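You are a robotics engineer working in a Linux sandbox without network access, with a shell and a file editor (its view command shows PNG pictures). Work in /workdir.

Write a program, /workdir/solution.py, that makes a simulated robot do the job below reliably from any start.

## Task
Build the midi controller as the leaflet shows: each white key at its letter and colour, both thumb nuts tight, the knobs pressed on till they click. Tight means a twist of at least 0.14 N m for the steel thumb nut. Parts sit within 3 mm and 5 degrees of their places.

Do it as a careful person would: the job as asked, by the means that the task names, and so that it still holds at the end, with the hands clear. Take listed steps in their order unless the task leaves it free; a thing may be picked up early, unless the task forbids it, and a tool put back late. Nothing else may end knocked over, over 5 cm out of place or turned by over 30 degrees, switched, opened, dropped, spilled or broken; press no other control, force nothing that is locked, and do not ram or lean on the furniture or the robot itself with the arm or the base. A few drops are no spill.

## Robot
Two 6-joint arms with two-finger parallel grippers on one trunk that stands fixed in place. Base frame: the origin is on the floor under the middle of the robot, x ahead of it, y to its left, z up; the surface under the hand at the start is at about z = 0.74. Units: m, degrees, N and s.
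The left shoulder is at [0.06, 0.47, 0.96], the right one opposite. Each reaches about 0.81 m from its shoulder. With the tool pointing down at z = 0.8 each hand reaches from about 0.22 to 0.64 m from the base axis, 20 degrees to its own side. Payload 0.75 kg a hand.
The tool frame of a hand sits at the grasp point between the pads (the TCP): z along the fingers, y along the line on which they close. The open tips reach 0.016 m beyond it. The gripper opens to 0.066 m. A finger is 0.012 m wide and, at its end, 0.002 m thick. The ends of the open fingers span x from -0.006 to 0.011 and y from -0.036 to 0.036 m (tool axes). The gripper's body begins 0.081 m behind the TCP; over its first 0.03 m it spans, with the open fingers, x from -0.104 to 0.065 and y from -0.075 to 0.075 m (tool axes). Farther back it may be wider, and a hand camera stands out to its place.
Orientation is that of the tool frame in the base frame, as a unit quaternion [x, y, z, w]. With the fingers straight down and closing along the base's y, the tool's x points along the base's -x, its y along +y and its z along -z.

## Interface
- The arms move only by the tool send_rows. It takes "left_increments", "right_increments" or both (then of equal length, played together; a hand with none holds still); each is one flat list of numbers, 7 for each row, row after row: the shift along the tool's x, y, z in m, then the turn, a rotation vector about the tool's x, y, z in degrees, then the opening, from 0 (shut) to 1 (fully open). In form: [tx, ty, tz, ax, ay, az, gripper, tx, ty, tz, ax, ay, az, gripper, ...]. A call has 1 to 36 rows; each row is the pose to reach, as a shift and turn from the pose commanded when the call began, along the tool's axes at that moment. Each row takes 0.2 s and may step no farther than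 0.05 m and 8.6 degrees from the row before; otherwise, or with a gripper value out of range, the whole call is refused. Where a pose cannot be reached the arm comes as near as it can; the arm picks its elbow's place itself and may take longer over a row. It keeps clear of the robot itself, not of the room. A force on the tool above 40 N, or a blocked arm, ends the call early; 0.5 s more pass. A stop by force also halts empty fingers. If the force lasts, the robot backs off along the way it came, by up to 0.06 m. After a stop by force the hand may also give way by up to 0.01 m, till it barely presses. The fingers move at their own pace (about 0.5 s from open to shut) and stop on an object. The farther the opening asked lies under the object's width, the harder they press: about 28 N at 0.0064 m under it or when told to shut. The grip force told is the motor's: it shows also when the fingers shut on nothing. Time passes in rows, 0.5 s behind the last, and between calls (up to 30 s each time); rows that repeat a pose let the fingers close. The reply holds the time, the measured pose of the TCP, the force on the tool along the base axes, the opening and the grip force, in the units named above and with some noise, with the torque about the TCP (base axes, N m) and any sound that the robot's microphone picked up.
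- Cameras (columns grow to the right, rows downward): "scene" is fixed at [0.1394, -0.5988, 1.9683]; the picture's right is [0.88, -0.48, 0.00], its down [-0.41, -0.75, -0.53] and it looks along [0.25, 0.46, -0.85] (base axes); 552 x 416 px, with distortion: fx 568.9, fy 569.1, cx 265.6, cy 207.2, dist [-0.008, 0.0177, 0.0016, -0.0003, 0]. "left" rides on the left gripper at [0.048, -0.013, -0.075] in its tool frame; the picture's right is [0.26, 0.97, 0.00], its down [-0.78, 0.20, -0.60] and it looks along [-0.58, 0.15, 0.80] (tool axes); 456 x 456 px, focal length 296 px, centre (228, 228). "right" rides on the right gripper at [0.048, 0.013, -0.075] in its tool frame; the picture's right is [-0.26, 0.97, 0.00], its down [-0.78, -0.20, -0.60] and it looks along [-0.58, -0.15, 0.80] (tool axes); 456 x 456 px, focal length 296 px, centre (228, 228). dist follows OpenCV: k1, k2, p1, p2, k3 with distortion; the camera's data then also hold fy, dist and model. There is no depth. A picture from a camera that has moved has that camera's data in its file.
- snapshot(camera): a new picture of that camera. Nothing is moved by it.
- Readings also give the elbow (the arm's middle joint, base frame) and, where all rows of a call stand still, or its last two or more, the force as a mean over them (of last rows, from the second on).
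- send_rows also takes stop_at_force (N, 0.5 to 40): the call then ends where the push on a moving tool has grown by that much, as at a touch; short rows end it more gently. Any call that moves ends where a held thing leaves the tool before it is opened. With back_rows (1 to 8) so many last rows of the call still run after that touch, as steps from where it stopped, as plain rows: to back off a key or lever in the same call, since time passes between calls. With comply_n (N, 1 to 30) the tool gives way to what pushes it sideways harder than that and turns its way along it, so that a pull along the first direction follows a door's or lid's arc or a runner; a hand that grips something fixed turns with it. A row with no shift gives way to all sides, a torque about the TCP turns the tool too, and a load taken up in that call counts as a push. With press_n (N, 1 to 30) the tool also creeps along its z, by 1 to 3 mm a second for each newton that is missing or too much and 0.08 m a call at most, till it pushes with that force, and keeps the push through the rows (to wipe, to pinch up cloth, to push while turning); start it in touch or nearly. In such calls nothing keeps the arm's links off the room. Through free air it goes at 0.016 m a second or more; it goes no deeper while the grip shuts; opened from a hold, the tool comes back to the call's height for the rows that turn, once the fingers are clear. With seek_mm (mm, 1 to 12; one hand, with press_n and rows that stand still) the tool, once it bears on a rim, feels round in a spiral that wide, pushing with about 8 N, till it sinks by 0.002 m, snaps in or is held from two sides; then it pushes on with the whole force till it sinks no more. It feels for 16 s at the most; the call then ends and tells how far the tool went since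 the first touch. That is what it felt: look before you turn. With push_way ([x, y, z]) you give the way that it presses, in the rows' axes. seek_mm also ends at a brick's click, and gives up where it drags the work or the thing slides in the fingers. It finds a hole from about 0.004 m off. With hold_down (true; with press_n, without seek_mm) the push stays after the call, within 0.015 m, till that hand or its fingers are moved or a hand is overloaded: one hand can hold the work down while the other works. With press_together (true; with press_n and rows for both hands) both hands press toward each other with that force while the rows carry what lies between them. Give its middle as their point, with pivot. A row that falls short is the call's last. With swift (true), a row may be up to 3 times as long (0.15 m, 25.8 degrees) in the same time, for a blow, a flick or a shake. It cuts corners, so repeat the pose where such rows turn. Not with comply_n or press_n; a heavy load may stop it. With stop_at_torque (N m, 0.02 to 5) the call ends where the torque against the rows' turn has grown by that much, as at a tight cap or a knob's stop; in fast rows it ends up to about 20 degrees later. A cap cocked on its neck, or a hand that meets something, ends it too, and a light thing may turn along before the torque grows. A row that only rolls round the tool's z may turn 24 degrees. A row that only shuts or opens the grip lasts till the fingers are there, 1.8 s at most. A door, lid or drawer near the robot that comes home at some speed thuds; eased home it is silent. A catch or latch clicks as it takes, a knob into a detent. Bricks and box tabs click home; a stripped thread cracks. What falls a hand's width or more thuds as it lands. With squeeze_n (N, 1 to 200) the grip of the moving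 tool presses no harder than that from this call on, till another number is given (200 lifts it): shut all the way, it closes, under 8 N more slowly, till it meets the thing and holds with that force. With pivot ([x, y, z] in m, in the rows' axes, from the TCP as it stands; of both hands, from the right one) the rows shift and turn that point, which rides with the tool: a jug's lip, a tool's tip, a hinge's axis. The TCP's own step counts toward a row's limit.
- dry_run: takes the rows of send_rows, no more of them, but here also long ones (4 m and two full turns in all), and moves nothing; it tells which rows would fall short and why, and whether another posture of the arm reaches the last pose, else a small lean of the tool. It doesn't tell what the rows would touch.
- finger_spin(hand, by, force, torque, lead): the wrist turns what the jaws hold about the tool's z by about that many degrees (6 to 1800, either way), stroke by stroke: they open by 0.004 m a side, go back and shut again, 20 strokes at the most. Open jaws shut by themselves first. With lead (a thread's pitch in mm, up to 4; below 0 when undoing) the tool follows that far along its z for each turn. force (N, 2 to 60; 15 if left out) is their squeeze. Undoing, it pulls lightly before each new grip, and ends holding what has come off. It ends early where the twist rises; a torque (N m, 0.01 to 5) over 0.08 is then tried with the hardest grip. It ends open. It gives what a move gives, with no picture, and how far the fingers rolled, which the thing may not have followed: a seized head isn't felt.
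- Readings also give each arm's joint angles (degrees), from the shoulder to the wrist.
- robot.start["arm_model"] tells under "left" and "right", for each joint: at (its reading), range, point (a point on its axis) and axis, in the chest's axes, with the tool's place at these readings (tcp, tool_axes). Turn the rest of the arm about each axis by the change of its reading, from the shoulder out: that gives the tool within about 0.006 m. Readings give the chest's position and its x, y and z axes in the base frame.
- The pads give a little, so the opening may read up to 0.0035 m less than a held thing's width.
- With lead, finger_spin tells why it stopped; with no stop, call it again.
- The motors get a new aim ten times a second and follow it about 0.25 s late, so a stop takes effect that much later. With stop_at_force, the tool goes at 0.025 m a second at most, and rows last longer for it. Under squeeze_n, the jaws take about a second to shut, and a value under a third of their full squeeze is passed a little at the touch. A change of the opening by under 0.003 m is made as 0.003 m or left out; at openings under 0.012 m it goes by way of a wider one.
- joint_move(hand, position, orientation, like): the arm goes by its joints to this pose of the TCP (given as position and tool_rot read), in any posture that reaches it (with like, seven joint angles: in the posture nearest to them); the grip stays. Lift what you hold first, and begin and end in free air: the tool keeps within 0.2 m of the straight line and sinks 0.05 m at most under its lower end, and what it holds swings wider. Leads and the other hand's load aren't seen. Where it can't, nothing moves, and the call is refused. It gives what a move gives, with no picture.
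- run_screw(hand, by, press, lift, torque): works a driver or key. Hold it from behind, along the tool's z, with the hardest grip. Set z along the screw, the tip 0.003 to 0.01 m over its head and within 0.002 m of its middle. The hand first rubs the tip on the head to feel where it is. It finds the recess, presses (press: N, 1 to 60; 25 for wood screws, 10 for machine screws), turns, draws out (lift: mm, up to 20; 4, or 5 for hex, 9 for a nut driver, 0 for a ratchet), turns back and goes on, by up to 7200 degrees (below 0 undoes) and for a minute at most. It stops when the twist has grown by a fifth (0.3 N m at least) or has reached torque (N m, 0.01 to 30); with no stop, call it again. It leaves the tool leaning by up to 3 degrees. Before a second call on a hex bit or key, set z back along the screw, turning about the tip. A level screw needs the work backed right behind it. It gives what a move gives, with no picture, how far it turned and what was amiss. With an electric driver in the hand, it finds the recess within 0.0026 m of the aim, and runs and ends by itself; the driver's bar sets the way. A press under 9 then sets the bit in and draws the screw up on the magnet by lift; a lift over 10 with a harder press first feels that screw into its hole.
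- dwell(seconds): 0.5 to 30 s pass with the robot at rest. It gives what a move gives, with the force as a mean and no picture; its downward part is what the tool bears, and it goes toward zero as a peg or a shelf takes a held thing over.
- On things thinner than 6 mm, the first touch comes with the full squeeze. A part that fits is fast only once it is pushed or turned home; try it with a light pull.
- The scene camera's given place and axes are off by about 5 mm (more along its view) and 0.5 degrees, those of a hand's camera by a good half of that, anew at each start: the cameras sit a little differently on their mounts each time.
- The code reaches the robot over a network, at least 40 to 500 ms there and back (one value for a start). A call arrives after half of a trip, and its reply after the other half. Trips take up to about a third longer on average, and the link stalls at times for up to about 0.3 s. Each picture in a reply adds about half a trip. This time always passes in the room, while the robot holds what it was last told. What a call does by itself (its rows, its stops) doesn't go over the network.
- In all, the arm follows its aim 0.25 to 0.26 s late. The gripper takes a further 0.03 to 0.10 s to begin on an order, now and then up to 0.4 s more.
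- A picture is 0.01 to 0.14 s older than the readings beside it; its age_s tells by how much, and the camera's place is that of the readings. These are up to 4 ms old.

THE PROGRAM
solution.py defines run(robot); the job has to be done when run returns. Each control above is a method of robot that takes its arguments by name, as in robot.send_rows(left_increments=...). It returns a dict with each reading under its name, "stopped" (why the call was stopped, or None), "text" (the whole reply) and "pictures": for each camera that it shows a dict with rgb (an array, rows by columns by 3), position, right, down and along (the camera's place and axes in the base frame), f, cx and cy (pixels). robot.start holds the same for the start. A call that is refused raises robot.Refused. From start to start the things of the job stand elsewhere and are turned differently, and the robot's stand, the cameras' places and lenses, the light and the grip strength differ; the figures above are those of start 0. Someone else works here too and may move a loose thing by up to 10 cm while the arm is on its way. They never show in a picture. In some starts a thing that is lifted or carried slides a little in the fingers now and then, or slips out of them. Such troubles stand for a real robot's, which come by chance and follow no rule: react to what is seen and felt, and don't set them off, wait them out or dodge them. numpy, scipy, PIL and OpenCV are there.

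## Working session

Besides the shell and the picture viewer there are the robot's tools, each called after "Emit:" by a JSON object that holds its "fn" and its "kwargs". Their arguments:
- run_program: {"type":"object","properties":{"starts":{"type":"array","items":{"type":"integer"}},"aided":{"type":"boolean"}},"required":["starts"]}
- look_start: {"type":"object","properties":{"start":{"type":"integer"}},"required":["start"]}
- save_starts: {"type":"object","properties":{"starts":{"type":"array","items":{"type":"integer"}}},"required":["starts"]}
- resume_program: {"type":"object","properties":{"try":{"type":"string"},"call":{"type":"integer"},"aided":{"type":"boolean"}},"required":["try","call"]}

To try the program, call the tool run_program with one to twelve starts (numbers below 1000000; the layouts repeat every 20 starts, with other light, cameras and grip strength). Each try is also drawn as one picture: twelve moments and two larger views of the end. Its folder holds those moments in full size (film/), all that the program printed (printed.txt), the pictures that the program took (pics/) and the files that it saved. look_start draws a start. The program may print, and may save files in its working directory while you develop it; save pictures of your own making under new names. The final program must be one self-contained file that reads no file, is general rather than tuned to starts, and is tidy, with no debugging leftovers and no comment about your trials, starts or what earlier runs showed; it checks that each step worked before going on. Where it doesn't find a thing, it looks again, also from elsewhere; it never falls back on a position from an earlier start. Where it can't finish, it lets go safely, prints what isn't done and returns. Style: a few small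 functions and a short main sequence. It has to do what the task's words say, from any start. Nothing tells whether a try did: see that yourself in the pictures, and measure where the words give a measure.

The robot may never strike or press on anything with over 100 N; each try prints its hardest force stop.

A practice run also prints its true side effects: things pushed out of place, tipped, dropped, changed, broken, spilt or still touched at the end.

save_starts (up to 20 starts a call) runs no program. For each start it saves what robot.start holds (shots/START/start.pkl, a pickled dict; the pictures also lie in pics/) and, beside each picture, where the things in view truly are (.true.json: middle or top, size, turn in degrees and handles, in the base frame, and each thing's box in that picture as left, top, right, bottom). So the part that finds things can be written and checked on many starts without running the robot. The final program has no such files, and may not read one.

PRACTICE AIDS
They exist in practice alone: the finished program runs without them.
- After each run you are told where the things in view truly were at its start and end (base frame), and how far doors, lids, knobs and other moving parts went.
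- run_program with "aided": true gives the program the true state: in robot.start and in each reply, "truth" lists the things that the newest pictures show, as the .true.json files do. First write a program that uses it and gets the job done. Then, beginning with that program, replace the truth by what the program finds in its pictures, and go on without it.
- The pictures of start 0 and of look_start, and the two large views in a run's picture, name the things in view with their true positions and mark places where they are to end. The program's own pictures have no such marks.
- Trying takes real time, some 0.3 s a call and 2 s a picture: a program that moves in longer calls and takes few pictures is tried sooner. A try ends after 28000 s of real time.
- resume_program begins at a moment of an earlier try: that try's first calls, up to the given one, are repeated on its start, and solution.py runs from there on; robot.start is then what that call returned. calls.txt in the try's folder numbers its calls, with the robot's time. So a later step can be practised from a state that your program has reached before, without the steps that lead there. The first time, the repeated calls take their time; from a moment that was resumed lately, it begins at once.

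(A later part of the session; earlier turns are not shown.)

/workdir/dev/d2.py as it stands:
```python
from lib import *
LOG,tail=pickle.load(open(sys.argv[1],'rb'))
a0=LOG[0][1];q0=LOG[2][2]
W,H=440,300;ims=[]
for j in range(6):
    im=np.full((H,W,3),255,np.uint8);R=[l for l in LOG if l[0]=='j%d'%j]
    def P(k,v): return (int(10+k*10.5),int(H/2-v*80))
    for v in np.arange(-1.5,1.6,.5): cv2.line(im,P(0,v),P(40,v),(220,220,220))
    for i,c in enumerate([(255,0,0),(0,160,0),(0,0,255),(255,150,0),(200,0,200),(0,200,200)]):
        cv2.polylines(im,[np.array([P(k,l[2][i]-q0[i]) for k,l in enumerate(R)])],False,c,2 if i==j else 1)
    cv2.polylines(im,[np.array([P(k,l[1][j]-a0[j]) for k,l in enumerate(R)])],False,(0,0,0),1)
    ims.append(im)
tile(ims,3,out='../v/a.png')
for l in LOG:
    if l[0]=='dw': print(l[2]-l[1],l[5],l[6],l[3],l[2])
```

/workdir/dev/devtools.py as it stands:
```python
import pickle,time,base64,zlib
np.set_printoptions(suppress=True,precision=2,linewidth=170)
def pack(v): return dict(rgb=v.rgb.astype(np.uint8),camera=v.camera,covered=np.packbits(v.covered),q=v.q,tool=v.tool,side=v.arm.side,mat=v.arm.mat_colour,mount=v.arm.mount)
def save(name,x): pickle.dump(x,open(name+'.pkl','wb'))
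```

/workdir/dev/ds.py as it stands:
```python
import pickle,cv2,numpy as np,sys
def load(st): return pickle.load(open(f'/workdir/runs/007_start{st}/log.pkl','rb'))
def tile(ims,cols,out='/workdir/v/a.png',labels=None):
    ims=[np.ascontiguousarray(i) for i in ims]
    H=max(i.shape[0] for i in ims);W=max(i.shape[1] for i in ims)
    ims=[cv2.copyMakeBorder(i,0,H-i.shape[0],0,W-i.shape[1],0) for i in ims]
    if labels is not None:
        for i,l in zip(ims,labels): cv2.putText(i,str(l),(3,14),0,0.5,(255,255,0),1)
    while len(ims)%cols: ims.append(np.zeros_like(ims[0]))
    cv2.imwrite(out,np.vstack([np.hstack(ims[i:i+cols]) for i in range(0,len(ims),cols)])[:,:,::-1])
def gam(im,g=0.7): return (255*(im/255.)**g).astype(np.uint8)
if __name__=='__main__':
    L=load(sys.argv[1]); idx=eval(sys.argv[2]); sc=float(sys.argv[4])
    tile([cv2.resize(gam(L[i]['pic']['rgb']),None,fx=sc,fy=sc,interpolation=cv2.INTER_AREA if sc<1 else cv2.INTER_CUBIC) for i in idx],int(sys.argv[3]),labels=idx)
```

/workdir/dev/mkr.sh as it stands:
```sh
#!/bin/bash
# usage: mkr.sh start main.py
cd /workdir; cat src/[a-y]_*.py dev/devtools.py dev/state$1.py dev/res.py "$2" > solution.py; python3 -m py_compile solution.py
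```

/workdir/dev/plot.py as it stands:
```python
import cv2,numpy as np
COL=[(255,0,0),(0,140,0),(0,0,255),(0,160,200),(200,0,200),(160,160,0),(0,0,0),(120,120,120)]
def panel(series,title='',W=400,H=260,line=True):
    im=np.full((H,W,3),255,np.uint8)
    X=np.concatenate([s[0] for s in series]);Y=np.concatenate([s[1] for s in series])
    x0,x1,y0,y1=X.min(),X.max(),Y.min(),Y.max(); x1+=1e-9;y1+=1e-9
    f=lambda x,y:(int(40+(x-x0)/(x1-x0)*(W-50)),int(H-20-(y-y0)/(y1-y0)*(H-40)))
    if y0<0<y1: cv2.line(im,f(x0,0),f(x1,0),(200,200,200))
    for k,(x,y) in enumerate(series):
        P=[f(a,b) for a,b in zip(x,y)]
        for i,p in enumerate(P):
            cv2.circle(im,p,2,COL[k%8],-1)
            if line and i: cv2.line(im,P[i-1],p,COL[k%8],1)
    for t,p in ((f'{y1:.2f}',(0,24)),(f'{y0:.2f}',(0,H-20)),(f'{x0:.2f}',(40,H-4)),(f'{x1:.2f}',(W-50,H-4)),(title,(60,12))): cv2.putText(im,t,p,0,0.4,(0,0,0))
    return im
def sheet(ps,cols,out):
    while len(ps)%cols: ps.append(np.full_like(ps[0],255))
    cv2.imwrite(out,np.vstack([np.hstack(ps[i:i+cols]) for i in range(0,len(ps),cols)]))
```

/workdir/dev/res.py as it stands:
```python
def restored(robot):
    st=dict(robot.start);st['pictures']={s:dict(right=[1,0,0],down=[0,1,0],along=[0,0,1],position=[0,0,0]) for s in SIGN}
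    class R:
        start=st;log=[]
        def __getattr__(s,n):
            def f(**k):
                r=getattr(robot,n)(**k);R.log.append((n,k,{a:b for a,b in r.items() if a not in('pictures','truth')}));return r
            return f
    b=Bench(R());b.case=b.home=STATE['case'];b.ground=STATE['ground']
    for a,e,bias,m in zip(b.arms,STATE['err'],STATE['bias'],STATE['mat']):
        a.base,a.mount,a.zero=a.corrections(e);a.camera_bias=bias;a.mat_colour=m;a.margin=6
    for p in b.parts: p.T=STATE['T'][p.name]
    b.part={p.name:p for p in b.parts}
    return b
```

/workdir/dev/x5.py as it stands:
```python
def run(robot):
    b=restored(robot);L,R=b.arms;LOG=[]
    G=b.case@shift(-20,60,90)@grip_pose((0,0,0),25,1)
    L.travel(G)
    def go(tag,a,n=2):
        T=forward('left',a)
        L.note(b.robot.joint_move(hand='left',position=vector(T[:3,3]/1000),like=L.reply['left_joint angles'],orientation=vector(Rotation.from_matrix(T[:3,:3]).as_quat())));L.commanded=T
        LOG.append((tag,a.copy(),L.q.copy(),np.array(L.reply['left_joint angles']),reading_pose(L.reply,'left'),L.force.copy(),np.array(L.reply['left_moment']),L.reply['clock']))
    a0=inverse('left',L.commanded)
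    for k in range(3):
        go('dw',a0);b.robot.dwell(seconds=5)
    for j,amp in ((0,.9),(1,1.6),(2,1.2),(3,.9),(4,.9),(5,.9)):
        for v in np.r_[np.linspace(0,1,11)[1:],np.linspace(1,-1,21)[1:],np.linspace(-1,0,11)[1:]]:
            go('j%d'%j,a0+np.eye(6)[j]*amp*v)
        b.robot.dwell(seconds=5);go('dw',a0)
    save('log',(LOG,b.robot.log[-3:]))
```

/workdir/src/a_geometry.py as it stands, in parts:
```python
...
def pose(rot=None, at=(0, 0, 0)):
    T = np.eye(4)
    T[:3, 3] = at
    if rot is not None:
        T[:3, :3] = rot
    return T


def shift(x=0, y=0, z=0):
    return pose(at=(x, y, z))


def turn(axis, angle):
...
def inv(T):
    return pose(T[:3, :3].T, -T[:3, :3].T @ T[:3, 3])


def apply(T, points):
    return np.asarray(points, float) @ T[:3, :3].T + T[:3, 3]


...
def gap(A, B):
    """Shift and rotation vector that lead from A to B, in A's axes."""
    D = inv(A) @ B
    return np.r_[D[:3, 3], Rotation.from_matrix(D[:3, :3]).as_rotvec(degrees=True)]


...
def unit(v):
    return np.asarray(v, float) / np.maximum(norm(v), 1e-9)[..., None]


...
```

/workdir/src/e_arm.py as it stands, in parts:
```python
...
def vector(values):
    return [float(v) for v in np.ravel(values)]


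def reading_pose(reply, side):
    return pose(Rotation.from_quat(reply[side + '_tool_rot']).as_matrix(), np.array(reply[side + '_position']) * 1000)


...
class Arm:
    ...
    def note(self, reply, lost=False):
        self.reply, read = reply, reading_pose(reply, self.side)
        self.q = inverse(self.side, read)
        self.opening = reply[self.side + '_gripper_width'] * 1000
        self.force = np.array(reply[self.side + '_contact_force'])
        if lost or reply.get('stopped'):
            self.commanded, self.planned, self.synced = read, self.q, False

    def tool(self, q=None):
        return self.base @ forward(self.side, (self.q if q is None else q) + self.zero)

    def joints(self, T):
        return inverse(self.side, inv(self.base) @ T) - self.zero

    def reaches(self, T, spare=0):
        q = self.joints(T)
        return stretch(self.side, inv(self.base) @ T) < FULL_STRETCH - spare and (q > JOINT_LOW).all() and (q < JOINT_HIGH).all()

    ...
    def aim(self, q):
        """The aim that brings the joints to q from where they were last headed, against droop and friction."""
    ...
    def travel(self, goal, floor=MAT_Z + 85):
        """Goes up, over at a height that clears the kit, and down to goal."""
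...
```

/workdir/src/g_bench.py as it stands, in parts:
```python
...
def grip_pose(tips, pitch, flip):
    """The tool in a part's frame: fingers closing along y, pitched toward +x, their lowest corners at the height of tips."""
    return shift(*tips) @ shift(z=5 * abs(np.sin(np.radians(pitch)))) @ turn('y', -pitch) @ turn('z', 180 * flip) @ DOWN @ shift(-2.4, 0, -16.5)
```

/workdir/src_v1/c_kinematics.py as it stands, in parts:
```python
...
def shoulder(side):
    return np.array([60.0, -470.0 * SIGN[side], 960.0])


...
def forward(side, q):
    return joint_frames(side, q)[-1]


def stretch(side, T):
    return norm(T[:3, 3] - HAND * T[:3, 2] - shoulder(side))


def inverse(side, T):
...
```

Emit:
{"fn": "resume_program", "kwargs": {"try": "009_start1", "call": 102}}

```text
start 1: the program ran to its end; ended at 445 s after 263 calls; force stops 0; side effects: none; picture: runs/014_start1/film.png
truly, at the start (base frame, m): contact strip middle [0.45, -0.2, 0.762], turned -90.0 degrees; low c key middle [0.567, 0.303, 0.756], turned -90.0 degrees; black key middle [0.565, -0.12, 0.761], turned -90.0 degrees; d key middle [0.402, 0.251, 0.756], turned -90.0 degrees; black key middle [0.565, -0.161, 0.761], turned -90.0 degrees; e key middle [0.567, 0.199, 0.756], turned -90.0 degrees; f key middle [0.39, 0.469, 0.747], turned -53.0 degrees; black key middle [0.565, -0.202, 0.761], turned -90.0 degrees; g key middle [0.402, 0.199, 0.756], turned -90.0 degrees; black key middle [0.565, -0.243, 0.761], turned -90.0 degrees; a key middle [0.567, 0.251, 0.756], turned -90.0 degrees; black key middle [0.433, -0.4, 0.752], turned 167.0 degrees; b key middle [0.379, 0.291, 0.756], turned -89.0 degrees; high c key middle [0.593, 0.417, 0.753], turned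 50.0 degrees; control rail middle [0.367, 0.04, 0.768], turned -90.0 degrees; steel thumb nut middle [0.377, -0.112, 0.757], turned 138.0 degrees
truly, at the end (base frame, m): contact strip middle [0.45, -0.2, 0.762], turned -90.0 degrees; low c key middle [0.567, 0.303, 0.756], turned -90.0 degrees; black key middle [0.565, -0.12, 0.761], turned -90.0 degrees; d key middle [0.402, 0.251, 0.756], turned -90.0 degrees; black key middle [0.565, -0.161, 0.761], turned -90.0 degrees; e key middle [0.567, 0.199, 0.756], turned -90.0 degrees; f key middle [0.39, 0.469, 0.747], turned -53.0 degrees; black key middle [0.565, -0.202, 0.761], turned -90.0 degrees; g key middle [0.402, 0.199, 0.756], turned -90.0 degrees; black key middle [0.565, -0.243, 0.761], turned -90.0 degrees; a key middle [0.567, 0.251, 0.756], turned -90.0 degrees; black key middle [0.433, -0.4, 0.752], turned 167.0 degrees; b key middle [0.379, 0.291, 0.756], turned -89.0 degrees; high c key middle [0.593, 0.417, 0.753], turned 50.0 degrees; control rail middle [0.367, 0.04, 0.768], turned -90.0 degrees; steel thumb nut middle [0.316, -0.175, 0.757], turned 57.0 degrees
```

```bash
cd /workdir/dev; python3 d2.py ../runs/014_start1/log.pkl
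```

```text
[-0.08  0.85  0.44  0.17  0.42  0.5 ] [-1.3  1.2  1.2] [-0.02  0.05  0.12] [  47.7   38.5    0.    75.8  -24.9   48.9 -121.1] [  47.7    38.58   75.73  -24.82   48.95 -121.07]
[-0.06  0.89  0.41  0.18  0.39  0.41] [-0.9  1.2  0.9] [0.01 0.08 0.12] [  47.7   38.6    0.    75.8  -24.9   48.8 -121.1] [  47.73   38.61   75.71  -24.81   48.92 -121.16]
[-0.04  0.94  0.38  0.17  0.38  0.44] [-1.   1.   0.5] [0.01 0.05 0.08] [  47.8   38.6    0.    75.8  -24.9   48.8 -121.1] [  47.74   38.66   75.67  -24.82   48.91 -121.14]
[-0.23  1.    0.65 -0.05 -0.28  0.21] [0.9 0.4 0. ] [-0.02  0.03 -0.07] [  47.6   38.7    0.    75.9  -25.1   48.3 -121.4] [  47.56   38.72   75.95  -25.04   48.25 -121.37]
[-0.05  0.6   0.51  0.09  0.28  0.1 ] [-1.8  2.3  2.1] [0.04 0.06 0.05] [  47.7   38.3    0.    75.8  -24.9   48.8 -121.5] [  47.74   38.32   75.81  -24.89   48.81 -121.47]
[ 0.01  0.9   0.58 -0.06 -0.25  0.06] [ 2.3 -1.8 -0.4] [0.02 0.02 0.01] [  47.8   38.6    0.    76.   -25.    48.2 -121.6] [  47.79   38.62   75.87  -25.05   48.28 -121.52]
[-0.01  1.04  0.38  0.19  0.22  0.04] [-0.5  0.   0.9] [0.02 0.04 0.04] [  47.8   38.7    0.    75.7  -24.8   48.7 -121.6] [  47.78   38.77   75.67  -24.79   48.75 -121.53]
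[-0.02  1.1   0.4   0.23 -0.15 -0.14] [-1.4  0.1 -0.6] [-0.05 -0.03  0.01] [  47.8   38.8    0.    75.8  -24.9   48.3 -121.6] [  47.77   38.82   75.7   -24.76   48.38 -121.72]
[ 0.01  1.06  0.49  0.2   0.26 -0.4 ] [-0.6  1.1  0.1] [0.   0.02 0.01] [  47.8   38.8    0.    75.9  -24.9   48.8 -121.9] [  47.8    38.78   75.79  -24.79   48.79 -121.98]
```

View /workdir/v/a.png

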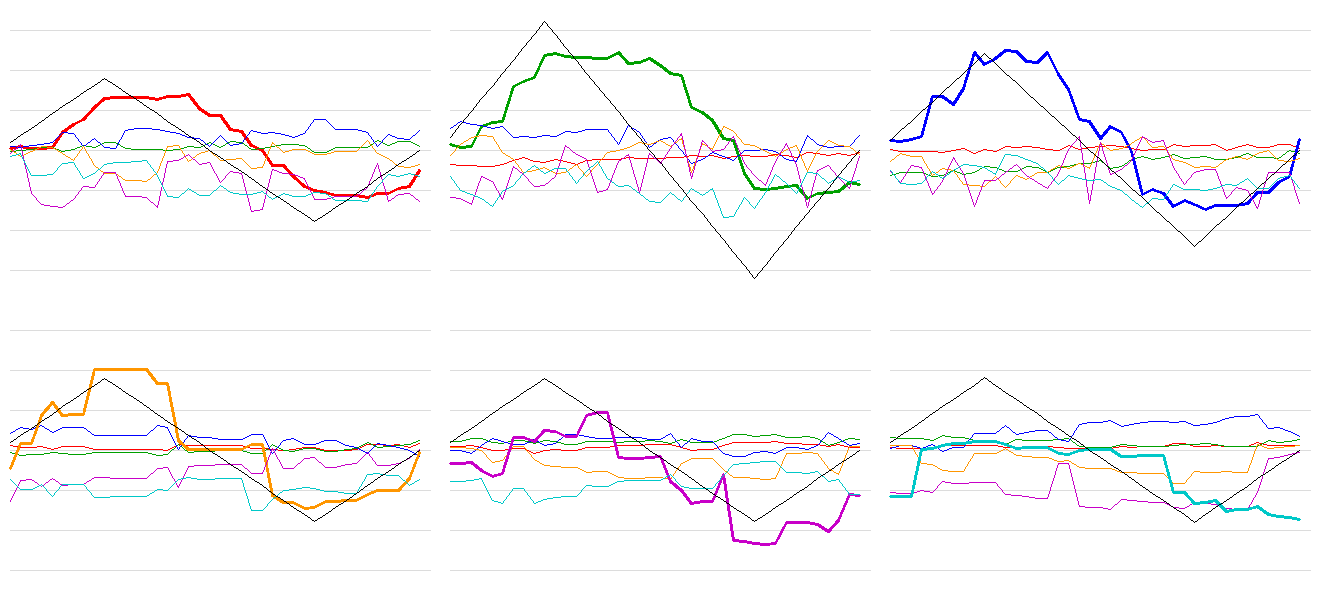

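```bash
cd /workdir; sed -e "s/like=L.reply\['left_joint angles'\]/like=vector(np.insert(a,2,0))/" dev/x5.py > dev/x6.py; dev/mkr.sh 1 dev/x6.py
```

```text
(no output)
```

Emit:
{"fn": "resume_program", "kwargs": {"try": "009_start1", "call": 102}}

```text
start 1: the program ran to its end; ended at 445 s after 263 calls; force stops 0; side effects: none; picture: runs/015_start1/film.png
truly, at the start (base frame, m): contact strip middle [0.45, -0.2, 0.762], turned -90.0 degrees; low c key middle [0.567, 0.303, 0.756], turned -90.0 degrees; black key middle [0.565, -0.12, 0.761], turned -90.0 degrees; d key middle [0.402, 0.251, 0.756], turned -90.0 degrees; black key middle [0.565, -0.161, 0.761], turned -90.0 degrees; e key middle [0.567, 0.199, 0.756], turned -90.0 degrees; f key middle [0.39, 0.469, 0.747], turned -53.0 degrees; black key middle [0.565, -0.202, 0.761], turned -90.0 degrees; g key middle [0.402, 0.199, 0.756], turned -90.0 degrees; black key middle [0.565, -0.243, 0.761], turned -90.0 degrees; a key middle [0.567, 0.251, 0.756], turned -90.0 degrees; black key middle [0.433, -0.4, 0.752], turned 167.0 degrees; b key middle [0.379, 0.291, 0.756], turned -89.0 degrees; high c key middle [0.593, 0.417, 0.753], turned 50.0 degrees; control rail middle [0.367, 0.04, 0.768], turned -90.0 degrees; steel thumb nut middle [0.377, -0.112, 0.757], turned 138.0 degrees
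truly, at the end (base frame, m): contact strip middle [0.45, -0.2, 0.762], turned -90.0 degrees; low c key middle [0.567, 0.303, 0.756], turned -90.0 degrees; black key middle [0.565, -0.12, 0.761], turned -90.0 degrees; d key middle [0.402, 0.251, 0.756], turned -90.0 degrees; black key middle [0.565, -0.161, 0.761], turned -90.0 degrees; e key middle [0.567, 0.199, 0.756], turned -90.0 degrees; f key middle [0.39, 0.469, 0.747], turned -53.0 degrees; black key middle [0.565, -0.202, 0.761], turned -90.0 degrees; g key middle [0.402, 0.199, 0.756], turned -90.0 degrees; black key middle [0.565, -0.243, 0.761], turned -90.0 degrees; a key middle [0.567, 0.251, 0.756], turned -90.0 degrees; black key middle [0.433, -0.4, 0.752], turned 167.0 degrees; b key middle [0.379, 0.291, 0.756], turned -89.0 degrees; high c key middle [0.593, 0.417, 0.753], turned 50.0 degrees; control rail middle [0.367, 0.04, 0.768], turned -90.0 degrees; steel thumb nut middle [0.316, -0.175, 0.757], turned 57.0 degrees
```

```bash
cd /workdir/dev; python3 d2.py ../runs/015_start1/log.pkl
```

```text
[-0.08  0.85  0.44  0.17  0.42  0.5 ] [-1.3  1.2  1.2] [-0.02  0.05  0.12] [  47.7   38.5    0.    75.8  -24.9   48.9 -121.1] [  47.7    38.58   75.73  -24.82   48.95 -121.07]
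[-0.06  0.89  0.41  0.18  0.39  0.41] [-0.9  1.2  0.9] [0.01 0.08 0.12] [  47.7   38.6    0.    75.8  -24.9   48.8 -121.1] [  47.73   38.61   75.71  -24.81   48.92 -121.16]
[-0.04  0.94  0.38  0.17  0.38  0.44] [-1.   1.   0.5] [0.01 0.05 0.08] [  47.8   38.6    0.    75.8  -24.9   48.8 -121.1] [  47.74   38.66   75.67  -24.82   48.91 -121.14]
[-0.23  1.    0.65 -0.05 -0.28  0.21] [0.9 0.4 0. ] [-0.02  0.03 -0.07] [  47.6   38.7    0.    75.9  -25.1   48.3 -121.4] [  47.56   38.72   75.95  -25.04   48.25 -121.37]
[-0.04  0.75  0.29  0.05  0.49  0.2 ] [-3.2  3.3  0.7] [ 0.   -0.03  0.04] [  47.7   38.4    0.    75.7  -24.9   48.9 -121.4] [  47.75   38.47   75.58  -24.94   49.02 -121.37]
[-0.01  0.89  0.56  0.07 -0.15  0.06] [ 0.8 -1.4  1.3] [0.01 0.1  0.03] [  47.8   38.7    0.    75.7  -24.9   48.5 -121.6] [  47.77   38.61   75.86  -24.92   48.38 -121.51]
[0.   1.07 0.36 0.19 0.21 0.06] [-0.8  0.5 -0.9] [-0.03 -0.03  0.  ] [  47.8   38.8    0.    75.7  -24.9   48.6 -121.6] [  47.79   38.8    75.66  -24.8    48.74 -121.52]
[ 0.02  1.03  0.7  -0.08 -0.34  0.03] [ 2.2 -3.1 -0.1] [ 0.07  0.07 -0.02] [  47.8   38.8    0.    76.   -25.2   48.2 -121.4] [  47.81   38.75   75.99  -25.07   48.19 -121.55]
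[-0.    1.12  0.35  0.3   0.47 -0.65] [-0.7  0.2 -0.6] [0.06 0.09 0.  ] [  47.8   38.8    0.    75.8  -24.8   48.9 -122.1] [  47.79   38.84   75.65  -24.68   49.   -122.22]
```

View /workdir/v/a.png

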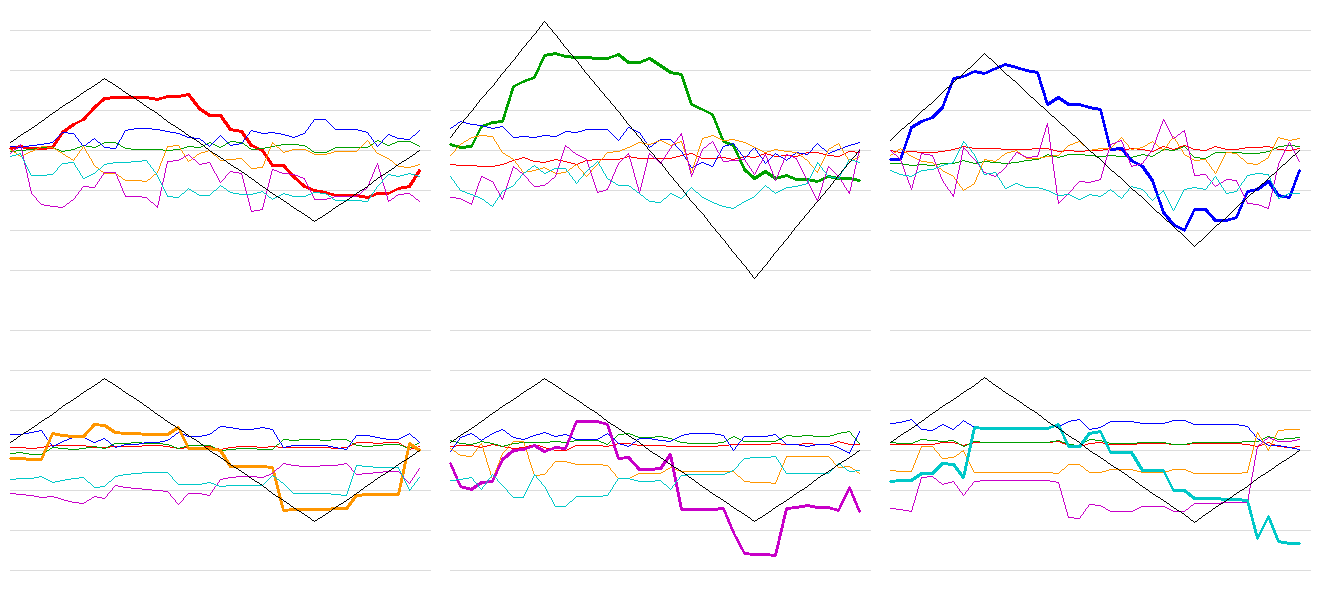

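```bash
cd /workdir; cat > dev/x7.py <<'E'
def run(robot):
    b=restored(robot);L,R=b.arms;LOG=[]
    G=b.case@shift(-20,60,90)@grip_pose((0,0,0),25,1)
    L.travel(G)
    def log(tag): LOG.append((tag,L.commanded.copy(),reading_pose(L.reply,'left'),L.force.copy(),L.reply['clock']))
    def raw(tag,Ts,**k):
        rows=[np.r_[gap(L.commanded,T)/(1000,1000,1000,1,1,1),1.0] for T in Ts];L.commanded=Ts[-1]
        L.note(b.robot.send_rows(left_increments=vector(rows),**k));log(tag)
    def jm(tag,T):
        L.note(b.robot.joint_move(hand='left',position=vector(T[:3,3]/1000),like=L.reply['left_joint angles'],orientation=vector(Rotation.from_matrix(T[:3,:3]).as_quat())));L.commanded=T;log(tag)
    C=L.commanded.copy();rad=np.array([.67,-.74,0])
    for r in range(6):
        for k in range(4):
            jm('up',shift(z=20)@C);jm('pos%d'%k,pose(at=rad*0.4*k)@C)
        for k in range(1,4):
            jm('up',shift(z=20)@C);jm('rot%d'%k,C@turn('z',.2*k))
    for r in range(6):
        for k in range(4):
            D=pose(at=rad*0.4*k)@C;raw('row%d'%k,[shift(z=20)@C]*2+[shift(z=10)@D,D,D])
    for r in range(6):
        for k in range(4):
            D=pose(at=rad*0.4*k)@C;raw('raw%d'%k,[shift(z=40)@C]*2+[D])
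    save('log',LOG)
E
dev/mkr.sh 1 dev/x7.py; cat > dev/d4.py <<'E'
from lib import *
LOG=pickle.load(open(sys.argv[1],'rb'));G={}
B=np.array([[.67,-.74,0],[.74,.67,0],[0,0,1]])
for tag,C,M,F,t in LOG: G.setdefault(tag,[]).append(np.r_[B@(M[:3,3]-C[:3,3]),inverse('left',M)-inverse('left',C),B[0]@F])
for k,v in G.items():
    v=np.array(v);print(k,'rad',v[:8,0],'z',v[:8,2],'q4',v[:8,7],'sd',v.std(0))
E
```

```text
(no output)
```

Emit:
{"fn": "resume_program", "kwargs": {"try": "009_start1", "call": 102}}

```text
start 1: the program ran to its end; ended at 332 s after 137 calls; force stops 0; side effects: none; picture: runs/016_start1/film.png
truly, at the start (base frame, m): contact strip middle [0.45, -0.2, 0.762], turned -90.0 degrees; low c key middle [0.567, 0.303, 0.756], turned -90.0 degrees; black key middle [0.565, -0.12, 0.761], turned -90.0 degrees; d key middle [0.402, 0.251, 0.756], turned -90.0 degrees; black key middle [0.565, -0.161, 0.761], turned -90.0 degrees; e key middle [0.567, 0.199, 0.756], turned -90.0 degrees; f key middle [0.39, 0.469, 0.747], turned -53.0 degrees; black key middle [0.565, -0.202, 0.761], turned -90.0 degrees; g key middle [0.402, 0.199, 0.756], turned -90.0 degrees; black key middle [0.565, -0.243, 0.761], turned -90.0 degrees; a key middle [0.567, 0.251, 0.756], turned -90.0 degrees; black key middle [0.433, -0.4, 0.752], turned 167.0 degrees; b key middle [0.379, 0.291, 0.756], turned -89.0 degrees; high c key middle [0.593, 0.417, 0.753], turned 50.0 degrees; control rail middle [0.367, 0.04, 0.768], turned -90.0 degrees; steel thumb nut middle [0.377, -0.112, 0.757], turned 138.0 degrees
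truly, at the end (base frame, m): contact strip middle [0.45, -0.2, 0.762], turned -90.0 degrees; low c key middle [0.567, 0.303, 0.756], turned -90.0 degrees; black key middle [0.565, -0.12, 0.761], turned -90.0 degrees; d key middle [0.402, 0.251, 0.756], turned -90.0 degrees; black key middle [0.565, -0.161, 0.761], turned -90.0 degrees; e key middle [0.567, 0.199, 0.756], turned -90.0 degrees; f key middle [0.39, 0.469, 0.747], turned -53.0 degrees; black key middle [0.565, -0.202, 0.761], turned -90.0 degrees; g key middle [0.402, 0.199, 0.756], turned -90.0 degrees; black key middle [0.565, -0.243, 0.761], turned -90.0 degrees; a key middle [0.567, 0.251, 0.756], turned -90.0 degrees; black key middle [0.433, -0.4, 0.752], turned 167.0 degrees; b key middle [0.379, 0.291, 0.756], turned -89.0 degrees; high c key middle [0.593, 0.417, 0.753], turned 50.0 degrees; control rail middle [0.367, 0.04, 0.768], turned -90.0 degrees; steel thumb nut middle [0.316, -0.175, 0.757], turned 57.0 degrees
```

```bash
cd /workdir/dev; python3 d4.py ../runs/016_start1/log.pkl
```

```text
up rad [-8.42 -8.14 -8.15 -8.07 -7.28 -8.36 -8.22 -8.35] z [-27.66 -26.46 -27.26 -27.56 -26.36 -26.66 -26.66 -26.76] q4 [ 0.01 -0.05  0.02  0.08 -0.02 -0.17 -0.09 -0.07] sd [0.33 0.38 0.43 0.04 0.06 0.15 0.14 0.15 0.17 0.95]
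pos0 rad [-1.91 -1.71 -2.04 -2.26 -2.24 -2.34] z [-6.16 -5.66 -6.06 -6.16 -5.66 -6.26] q4 [0.5  0.74 0.4  0.25 0.27 0.13] sd [0.22 0.47 0.24 0.04 0.09 0.21 0.13 0.2  0.14 0.41]
pos1 rad [-1.74 -2.02 -2.3  -1.73 -1.93 -1.97] z [-5.16 -5.66 -5.76 -5.06 -5.06 -5.46] q4 [0.55 0.67 0.3  0.15 0.24 0.02] sd [0.19 0.35 0.28 0.02 0.09 0.18 0.12 0.22 0.16 0.47]
pos2 rad [-2.14 -1.84 -2.27 -2.41 -2.48 -1.8 ] z [-5.26 -5.36 -5.36 -5.36 -5.76 -4.96] q4 [0.48 0.35 0.35 0.06 0.32 0.11] sd [0.26 0.35 0.23 0.03 0.06 0.14 0.14 0.15 0.2  0.73]
pos3 rad [-2.32 -2.44 -2.1  -2.46 -2.93 -2.42] z [-6.26 -5.16 -6.26 -5.96 -6.66 -5.46] q4 [ 0.62  0.29  0.34  0.25  0.11 -0.05] sd [0.25 0.28 0.51 0.01 0.12 0.2  0.09 0.21 0.14 0.57]
rot1 rad [-1.99 -1.6  -2.11 -1.89 -2.17 -2.49] z [-5.76 -6.26 -6.16 -5.96 -6.26 -7.16] q4 [0.36 0.27 0.35 0.21 0.2  0.05] sd [0.27 0.39 0.44 0.04 0.03 0.12 0.18 0.1  0.24 0.61]
rot2 rad [-2.34 -2.04 -2.09 -2.5  -1.99 -2.29] z [-6.26 -5.56 -6.66 -6.86 -6.26 -7.06] q4 [0.4  0.51 0.33 0.01 0.11 0.02] sd [0.18 0.47 0.49 0.02 0.05 0.15 0.07 0.19 0.12 0.78]
rot3 rad [-2.5  -1.89 -2.09 -1.53 -2.48 -2.38] z [-7.66 -5.76 -6.86 -5.66 -6.86 -6.06] q4 [-0.18  0.45  0.07  0.02  0.15  0.14] sd [0.35 0.36 0.71 0.03 0.05 0.15 0.16 0.19 0.25 0.36]
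row0 rad [-2.5  -2.86 -2.86 -2.15 -2.93 -3.42] z [-7.36 -6.76 -8.06 -7.66 -6.06 -4.96] q4 [-0.32 -0.41  0.1   0.29 -0.11 -0.08] sd [0.39 0.07 1.05 0.02 0.22 0.26 0.08 0.24 0.13 1.1 ]
row1 rad [-3.55 -3.97 -3.05 -3.32 -2.52 -1.77] z [-7.56 -7.76 -5.36 -7.86 -6.56 -4.36] q4 [-0.2  -0.28  0.16  0.06 -0.35  0.24] sd [0.72 0.25 1.32 0.02 0.08 0.24 0.06 0.22 0.08 1.26]
row2 rad [-3.8  -2.88 -2.39 -2.94 -1.89 -3.15] z [-7.56 -7.26 -5.66 -6.96 -5.56 -5.16] q4 [-0.34 -0.06  0.18 -0.29 -0.19 -0.03] sd [0.6  0.15 0.93 0.03 0.09 0.21 0.09 0.18 0.2  0.91]
row3 rad [-4.4  -2.31 -2.36 -2.99 -2.71 -3.12] z [-5.96 -5.86 -5.76 -4.46 -5.76 -7.26] q4 [-0.39 -0.02  0.39  0.   -0.08 -0.04] sd [0.7  0.22 0.81 0.02 0.18 0.32 0.06 0.23 0.1  0.56]
raw0 rad [-3.55 -2.2  -3.6  -5.02 -1.28 -3.73] z [-4.16 -4.56 -4.66 -5.26 -4.26 -5.66] q4 [ 0.32  0.47  0.08 -0.2   0.33 -0.11] sd [1.19 0.2  0.54 0.01 0.2  0.43 0.04 0.25 0.08 0.32]
raw1 rad [-1.89 -1.72 -2.66 -3.16 -2.67 -2.91] z [-5.96 -4.76 -5.56 -2.46 -6.26 -5.46] q4 [ 0.17  0.2   0.01  0.45  0.07 -0.09] sd [0.52 0.3  1.26 0.04 0.17 0.18 0.15 0.17 0.18 0.41]
raw2 rad [-2.5  -4.25 -3.69 -4.48 -2.22 -2.13] z [-4.46 -6.66 -5.36 -3.76 -6.26 -5.86] q4 [ 0.3  -0.32 -0.05  0.09  0.13 -0.01] sd [0.96 0.19 1.01 0.03 0.22 0.32 0.11 0.19 0.12 0.59]
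raw3 rad [-2.48 -4.3  -2.87 -1.76 -2.03 -3.72] z [-3.56 -6.86 -4.86 -5.36 -2.86 -6.26] q4 [ 0.46 -0.35 -0.05  0.26  0.49 -0.29] sd [0.9  0.26 1.4  0.03 0.13 0.41 0.15 0.34 0.21 0.32]
```

```bash
cd /workdir/dev; (python3 c4.py "[0,1,2,3,4,6]" ../v/a.png > /tmp/a.txt 2>&1 &) ; python3 c4.py "[7,8,13,14,15,18]" ../v/b.png; sleep 20; cat /tmp/a.txt
```

```text
7 33s  co80 st69 C 97 D 98 E 86 F 93/t5 G 97 A 96 B 98 hi90/t6 C#88 D#83 F#87 G#78 A#75 le101<375,-277,756> ri100 or104<391,-333,757> gr114<523,-448,747>
8 46s  co68/t20 st64 C 96 D 97 E 85 F 92/t8 G 96 A 96 B 91 hi90/t5!(2,0,high c key) C#82 D#78!(4,0,black key) F#73 G#71 A#69 le102<376,-278,757> ri41/t82<730,-724,749> or103<306,-317,748> gr95/t87<406,-429,749>
13 34s  co72 st73 C 97/t5 D 98 E 91!(4,0,e key) F 92!(4,0,f key) G 94!(4,0,g key) A 97 B 91 hi89!(5,0,high c key) C#85 D#85 F#82 G#80 A#80 le106 ri104<395,-292,757> or98/t90<298,-328,750> gr97/t11<393,-423,747>
14 42s  co73 st64 C 97 D 98 E 90 F 97!(6,0,f key) G 77 A 97 B 98 hi73 C#85/t4 D#88 F#81 G#73 A#62 le115<316,-189,757> ri107 or111<328,-234,757> gr97/t94<396,-336,749>
15 36s  co76 st69 C 96 D 97 E 83 F 86 G 90 A 96 B 97 hi93/t5!(1,0,high c key) C#93 D#87 F#82 G#77 A#77 le106 ri72/t100<721,-584,747> or114<273,-331,757> gr108<314,-353,757>
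18 42s  co70 st65 C 93 D 99 E 90 F 98 G 98 A 97 B 96 hi90/t5 C#83 D#76 F#75 G#69 A#55/t94 le96 ri83/t89<292,-266,749> or107<402,-315,757> gr106<413,-405,757>
0 33s  co73 st72 C 95 D 99 E 90 F 97 G 97 A 97 B 95 hi86/t20 C#83 D#83 F#81 G#77 A#72 le115<407,-150,757> ri107 or107<453,-249,757> gr106<449,-290,757>
1 36s  co77 st74 C 98 D 98 E 86 F 94 G 95 A 97 B 98 hi91/t5 C#94 D#83 F#81 G#75 A#75 le118<317,-176,757> ri106 or108<407,-238,757> gr105<338,-294,758>
2 46s  co75 st62 C 98 D 99 E 87 F 87/t6 G 94 A 97 B 99 hi97/t5 C#79/t8 D#75 F#76 G#75 A#67 le118<287,-309,758> ri72/t92!(5,90,steel thumb nut) or113<282,-349,758> gr102<332,-457,757>
3 48s  co70 st71 C 97 D 98 E 91 F 89 G 98 A 94 B 98 hi96 C#77!(5,0,black key) D#76 F#73 G#67 A#64/t4 le92<356,-253,757> ri90 or101<344,-289,757> gr109<525,-486,749>
4 41s  co76 st69 C 95 D 97 E 83 F 91/t6 G 96 A 94 B 97 hi67/t145<783,-214,744> C#84 D#81 F#75 G#67 A#66 le100<453,-221,757> ri94 or116<393,-272,758> gr107<549,-327,756>
6 36s  co67/t16 st72 C 95 D 97 E 86 F 95/t5 G 97 A 96 B 97 hi81 C#85 D#85 F#81 G#74 A#69 le102 ri93/t92<350,-239,749> or107<440,-293,757> gr111<369,-345,758>
```

View /workdir/v/a.png

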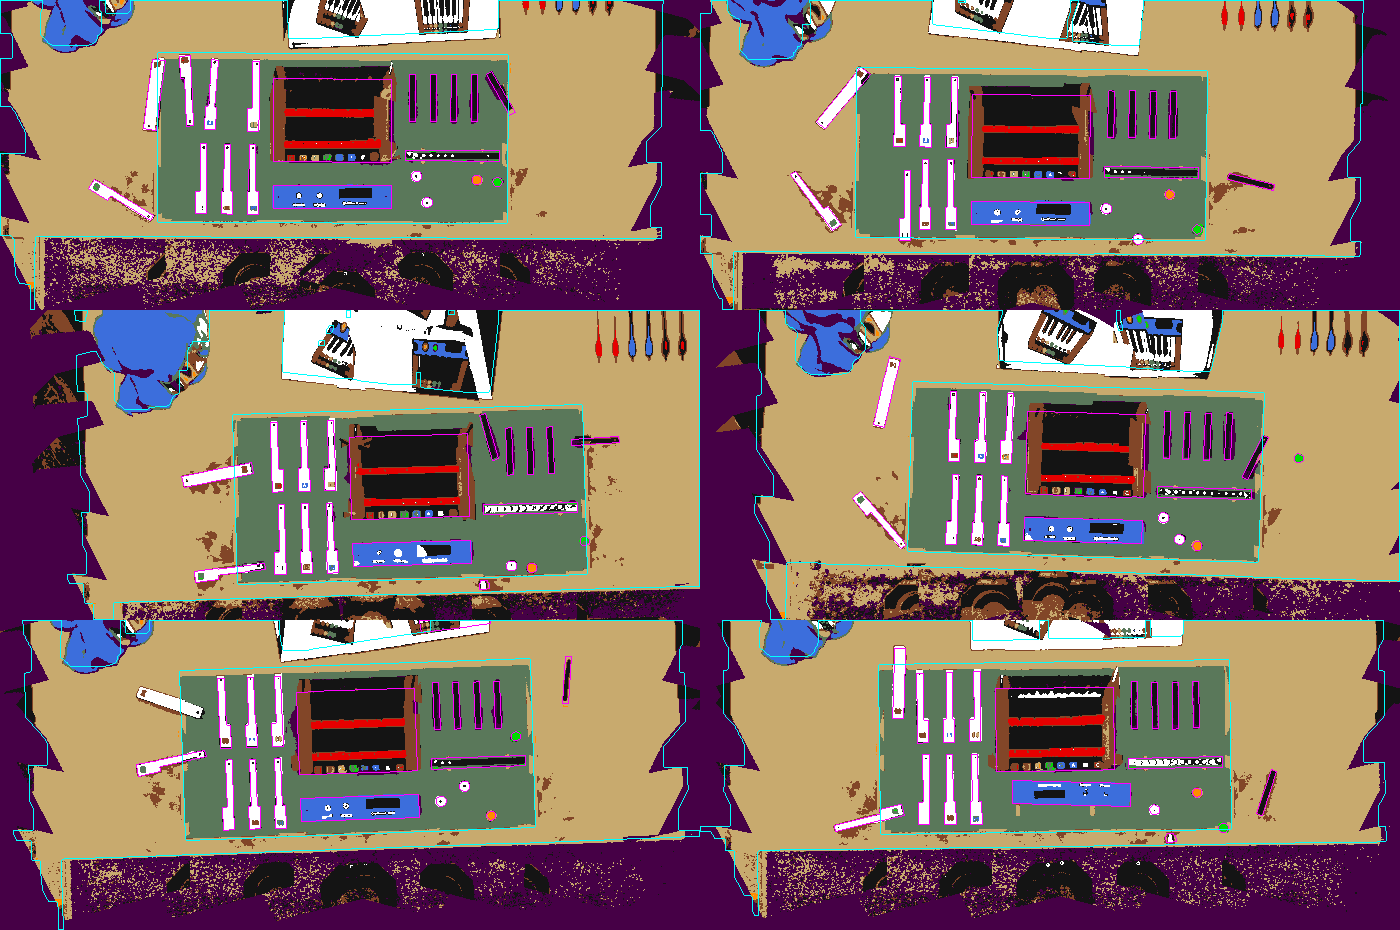

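View /workdir/v/b.png

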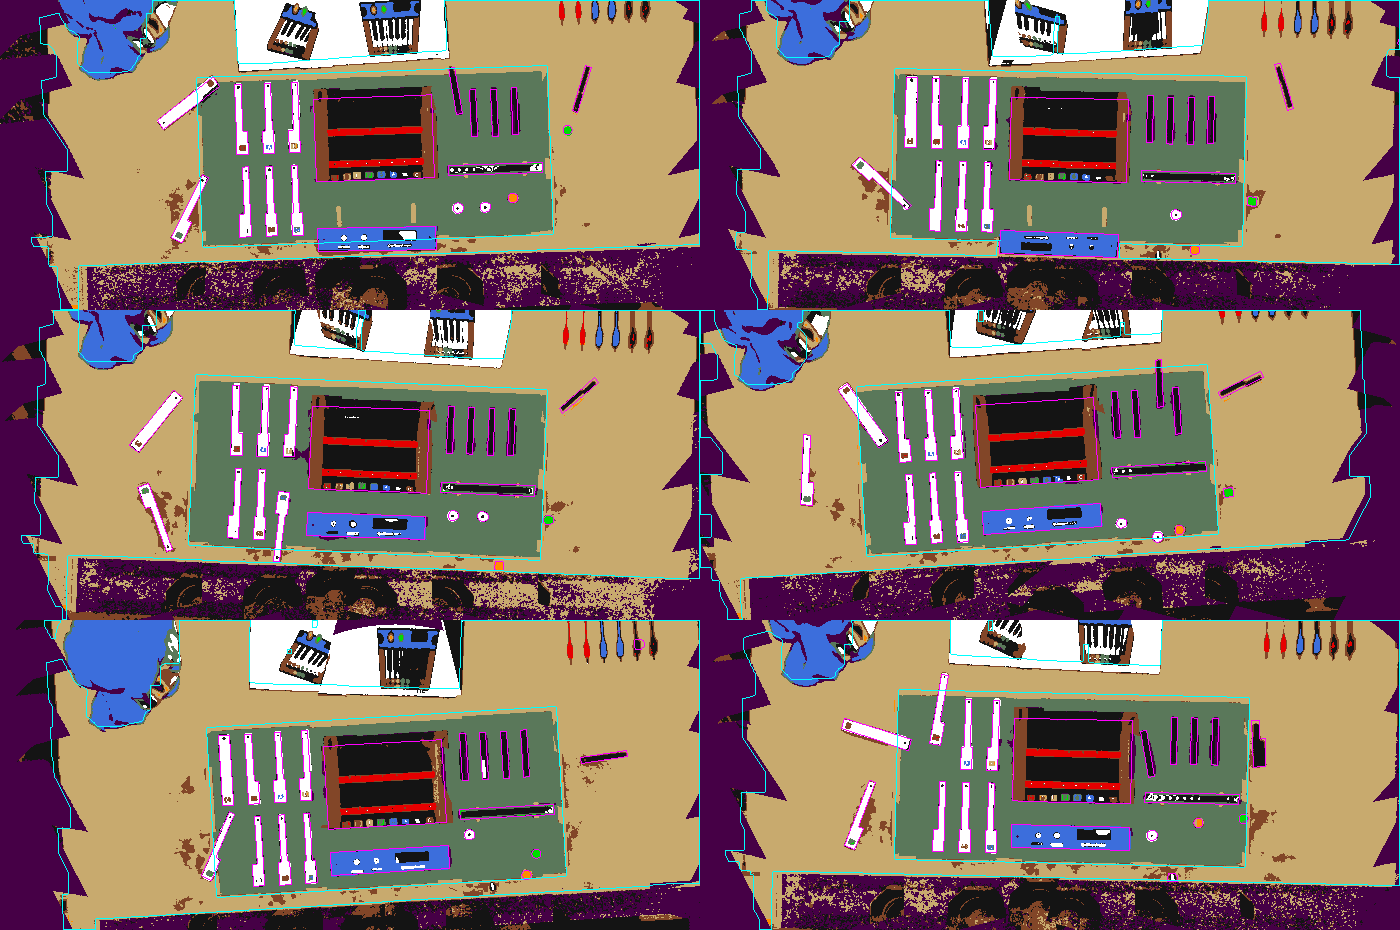

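```bash
cd /workdir/dev; cat > d5.py <<'E'
from lib import *
from plot import panel,sheet
B=np.array([[.67,-.74,0],[.74,.67,0],[0,0,1]]);ps=[]
LOG,tail=pickle.load(open('../runs/015_start1/log.pkl','rb'))
C0=forward('left',LOG[0][1]);M0=LOG[2][4]
for j in range(6):
    R=[l for l in LOG if l[0]=='j%d'%j];n=np.arange(len(R))
    P=np.array([B@(l[4][:3,3]-M0[:3,3]) for l in R]);A=np.array([B@(forward('left',l[1])[:3,3]-C0[:3,3]) for l in R])
    ps.append(panel([(n,P[:,0]),(n,P[:,1]),(n,P[:,2]),(n,A[:,0]),(n,A[:,1])],f'j{j} rad(blue) tan(green) z(red) aims',W=450,H=260))
for j in range(6):
    R=[l for l in LOG if l[0]=='j%d'%j];n=np.arange(len(R));J=np.array([np.delete(l[3],2) for l in R]);J=J-J[0]
    ps.append(panel([(n,J[:,k]) for k in range(6)],f'j{j} raw joints',W=450,H=260))
sheet(ps,3,'../v/a.png')
E
python3 d5.py
```

```text
(no output)
```

View /workdir/v/a.png

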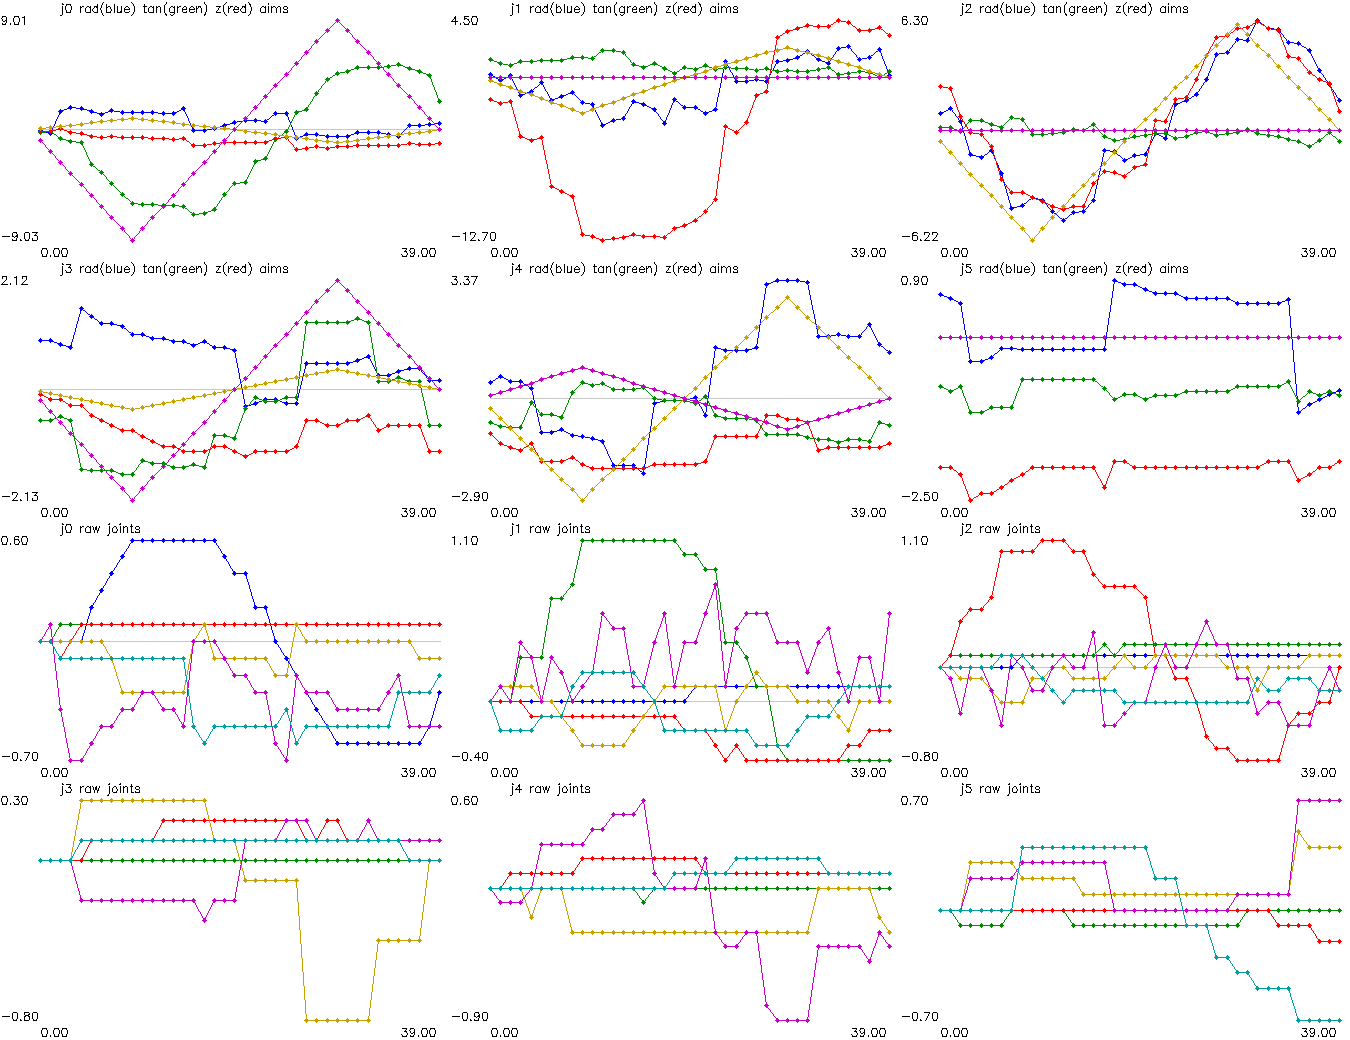

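```bash
cd /workdir; cat > dev/x8.py <<'E'
def run(robot):
    b=restored(robot);L,R=b.arms;LOG=[]
    def glide(q):
        a=L.aim(q);T=forward('left',a)
        L.note(b.robot.joint_move(hand='left',position=vector(T[:3,3]/1000),like=L.reply['left_joint angles'],orientation=vector(Rotation.from_matrix(T[:3,:3]).as_quat())));L.commanded=T
    for y,x,p in ((82,-20,15),(-35,-50,30),(-82,-55,35)):
        G=b.case@shift(x,y,90)@grip_pose((0,0,0),p,1)
        if not L.reaches(G): continue
        L.travel(shift(z=25)@G);pt=apply(inv(G),apply(b.case,(59.5,y,80)));trim=np.zeros(3)
        r=unit((G[:3,3]-shoulder('left'))*(1,1,0));B=np.array([r,np.cross((0,0,1),r),(0,0,1)])
        def miss(D): return apply(L.tool(),pt)-apply(D,pt)
        d=L.joints(shift(z=15)@G)-L.joints(G);print(round(stretch('left',inv(L.base)@G)),d)
        for name,up in (('a',d+(.6,0,0,0,0,0)),('b',d+(.6,0,np.sign(d[2])*.7,0,0,0))):
          for k in range(12):
            H=pose(at=trim)@G
            glide(L.joints(H)+up);glide(L.joints(H));m=miss(G);LOG.append((f'{y}{name}hover',B@m))
            glide(L.joints(shift(z=-4)@H));LOG.append((f'{y}{name}v1',B@(miss(shift(z=-4)@G)-m)))
            glide(L.joints(shift(z=-8)@H));LOG.append((f'{y}{name}v1b',B@(miss(shift(z=-8)@G)-m)))
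            trim-=m*(1 if k==0 else .6)
    save('log',LOG)
E
dev/mkr.sh 1 dev/x8.py; cat > dev/d6.py <<'E'
from lib import *
np.set_printoptions(precision=1)
LOG=pickle.load(open(sys.argv[1],'rb'));G={}
for tag,m in LOG: G.setdefault(tag,[]).append(m)
for k,v in G.items():
    v=np.array(v);print(f'{k:10s}','rad',v[:,0],'tan',v[:,1],'z',v[1:,2].mean().round(1),'sd',v[1:].std(0))
E
```

```text
(no output)
```

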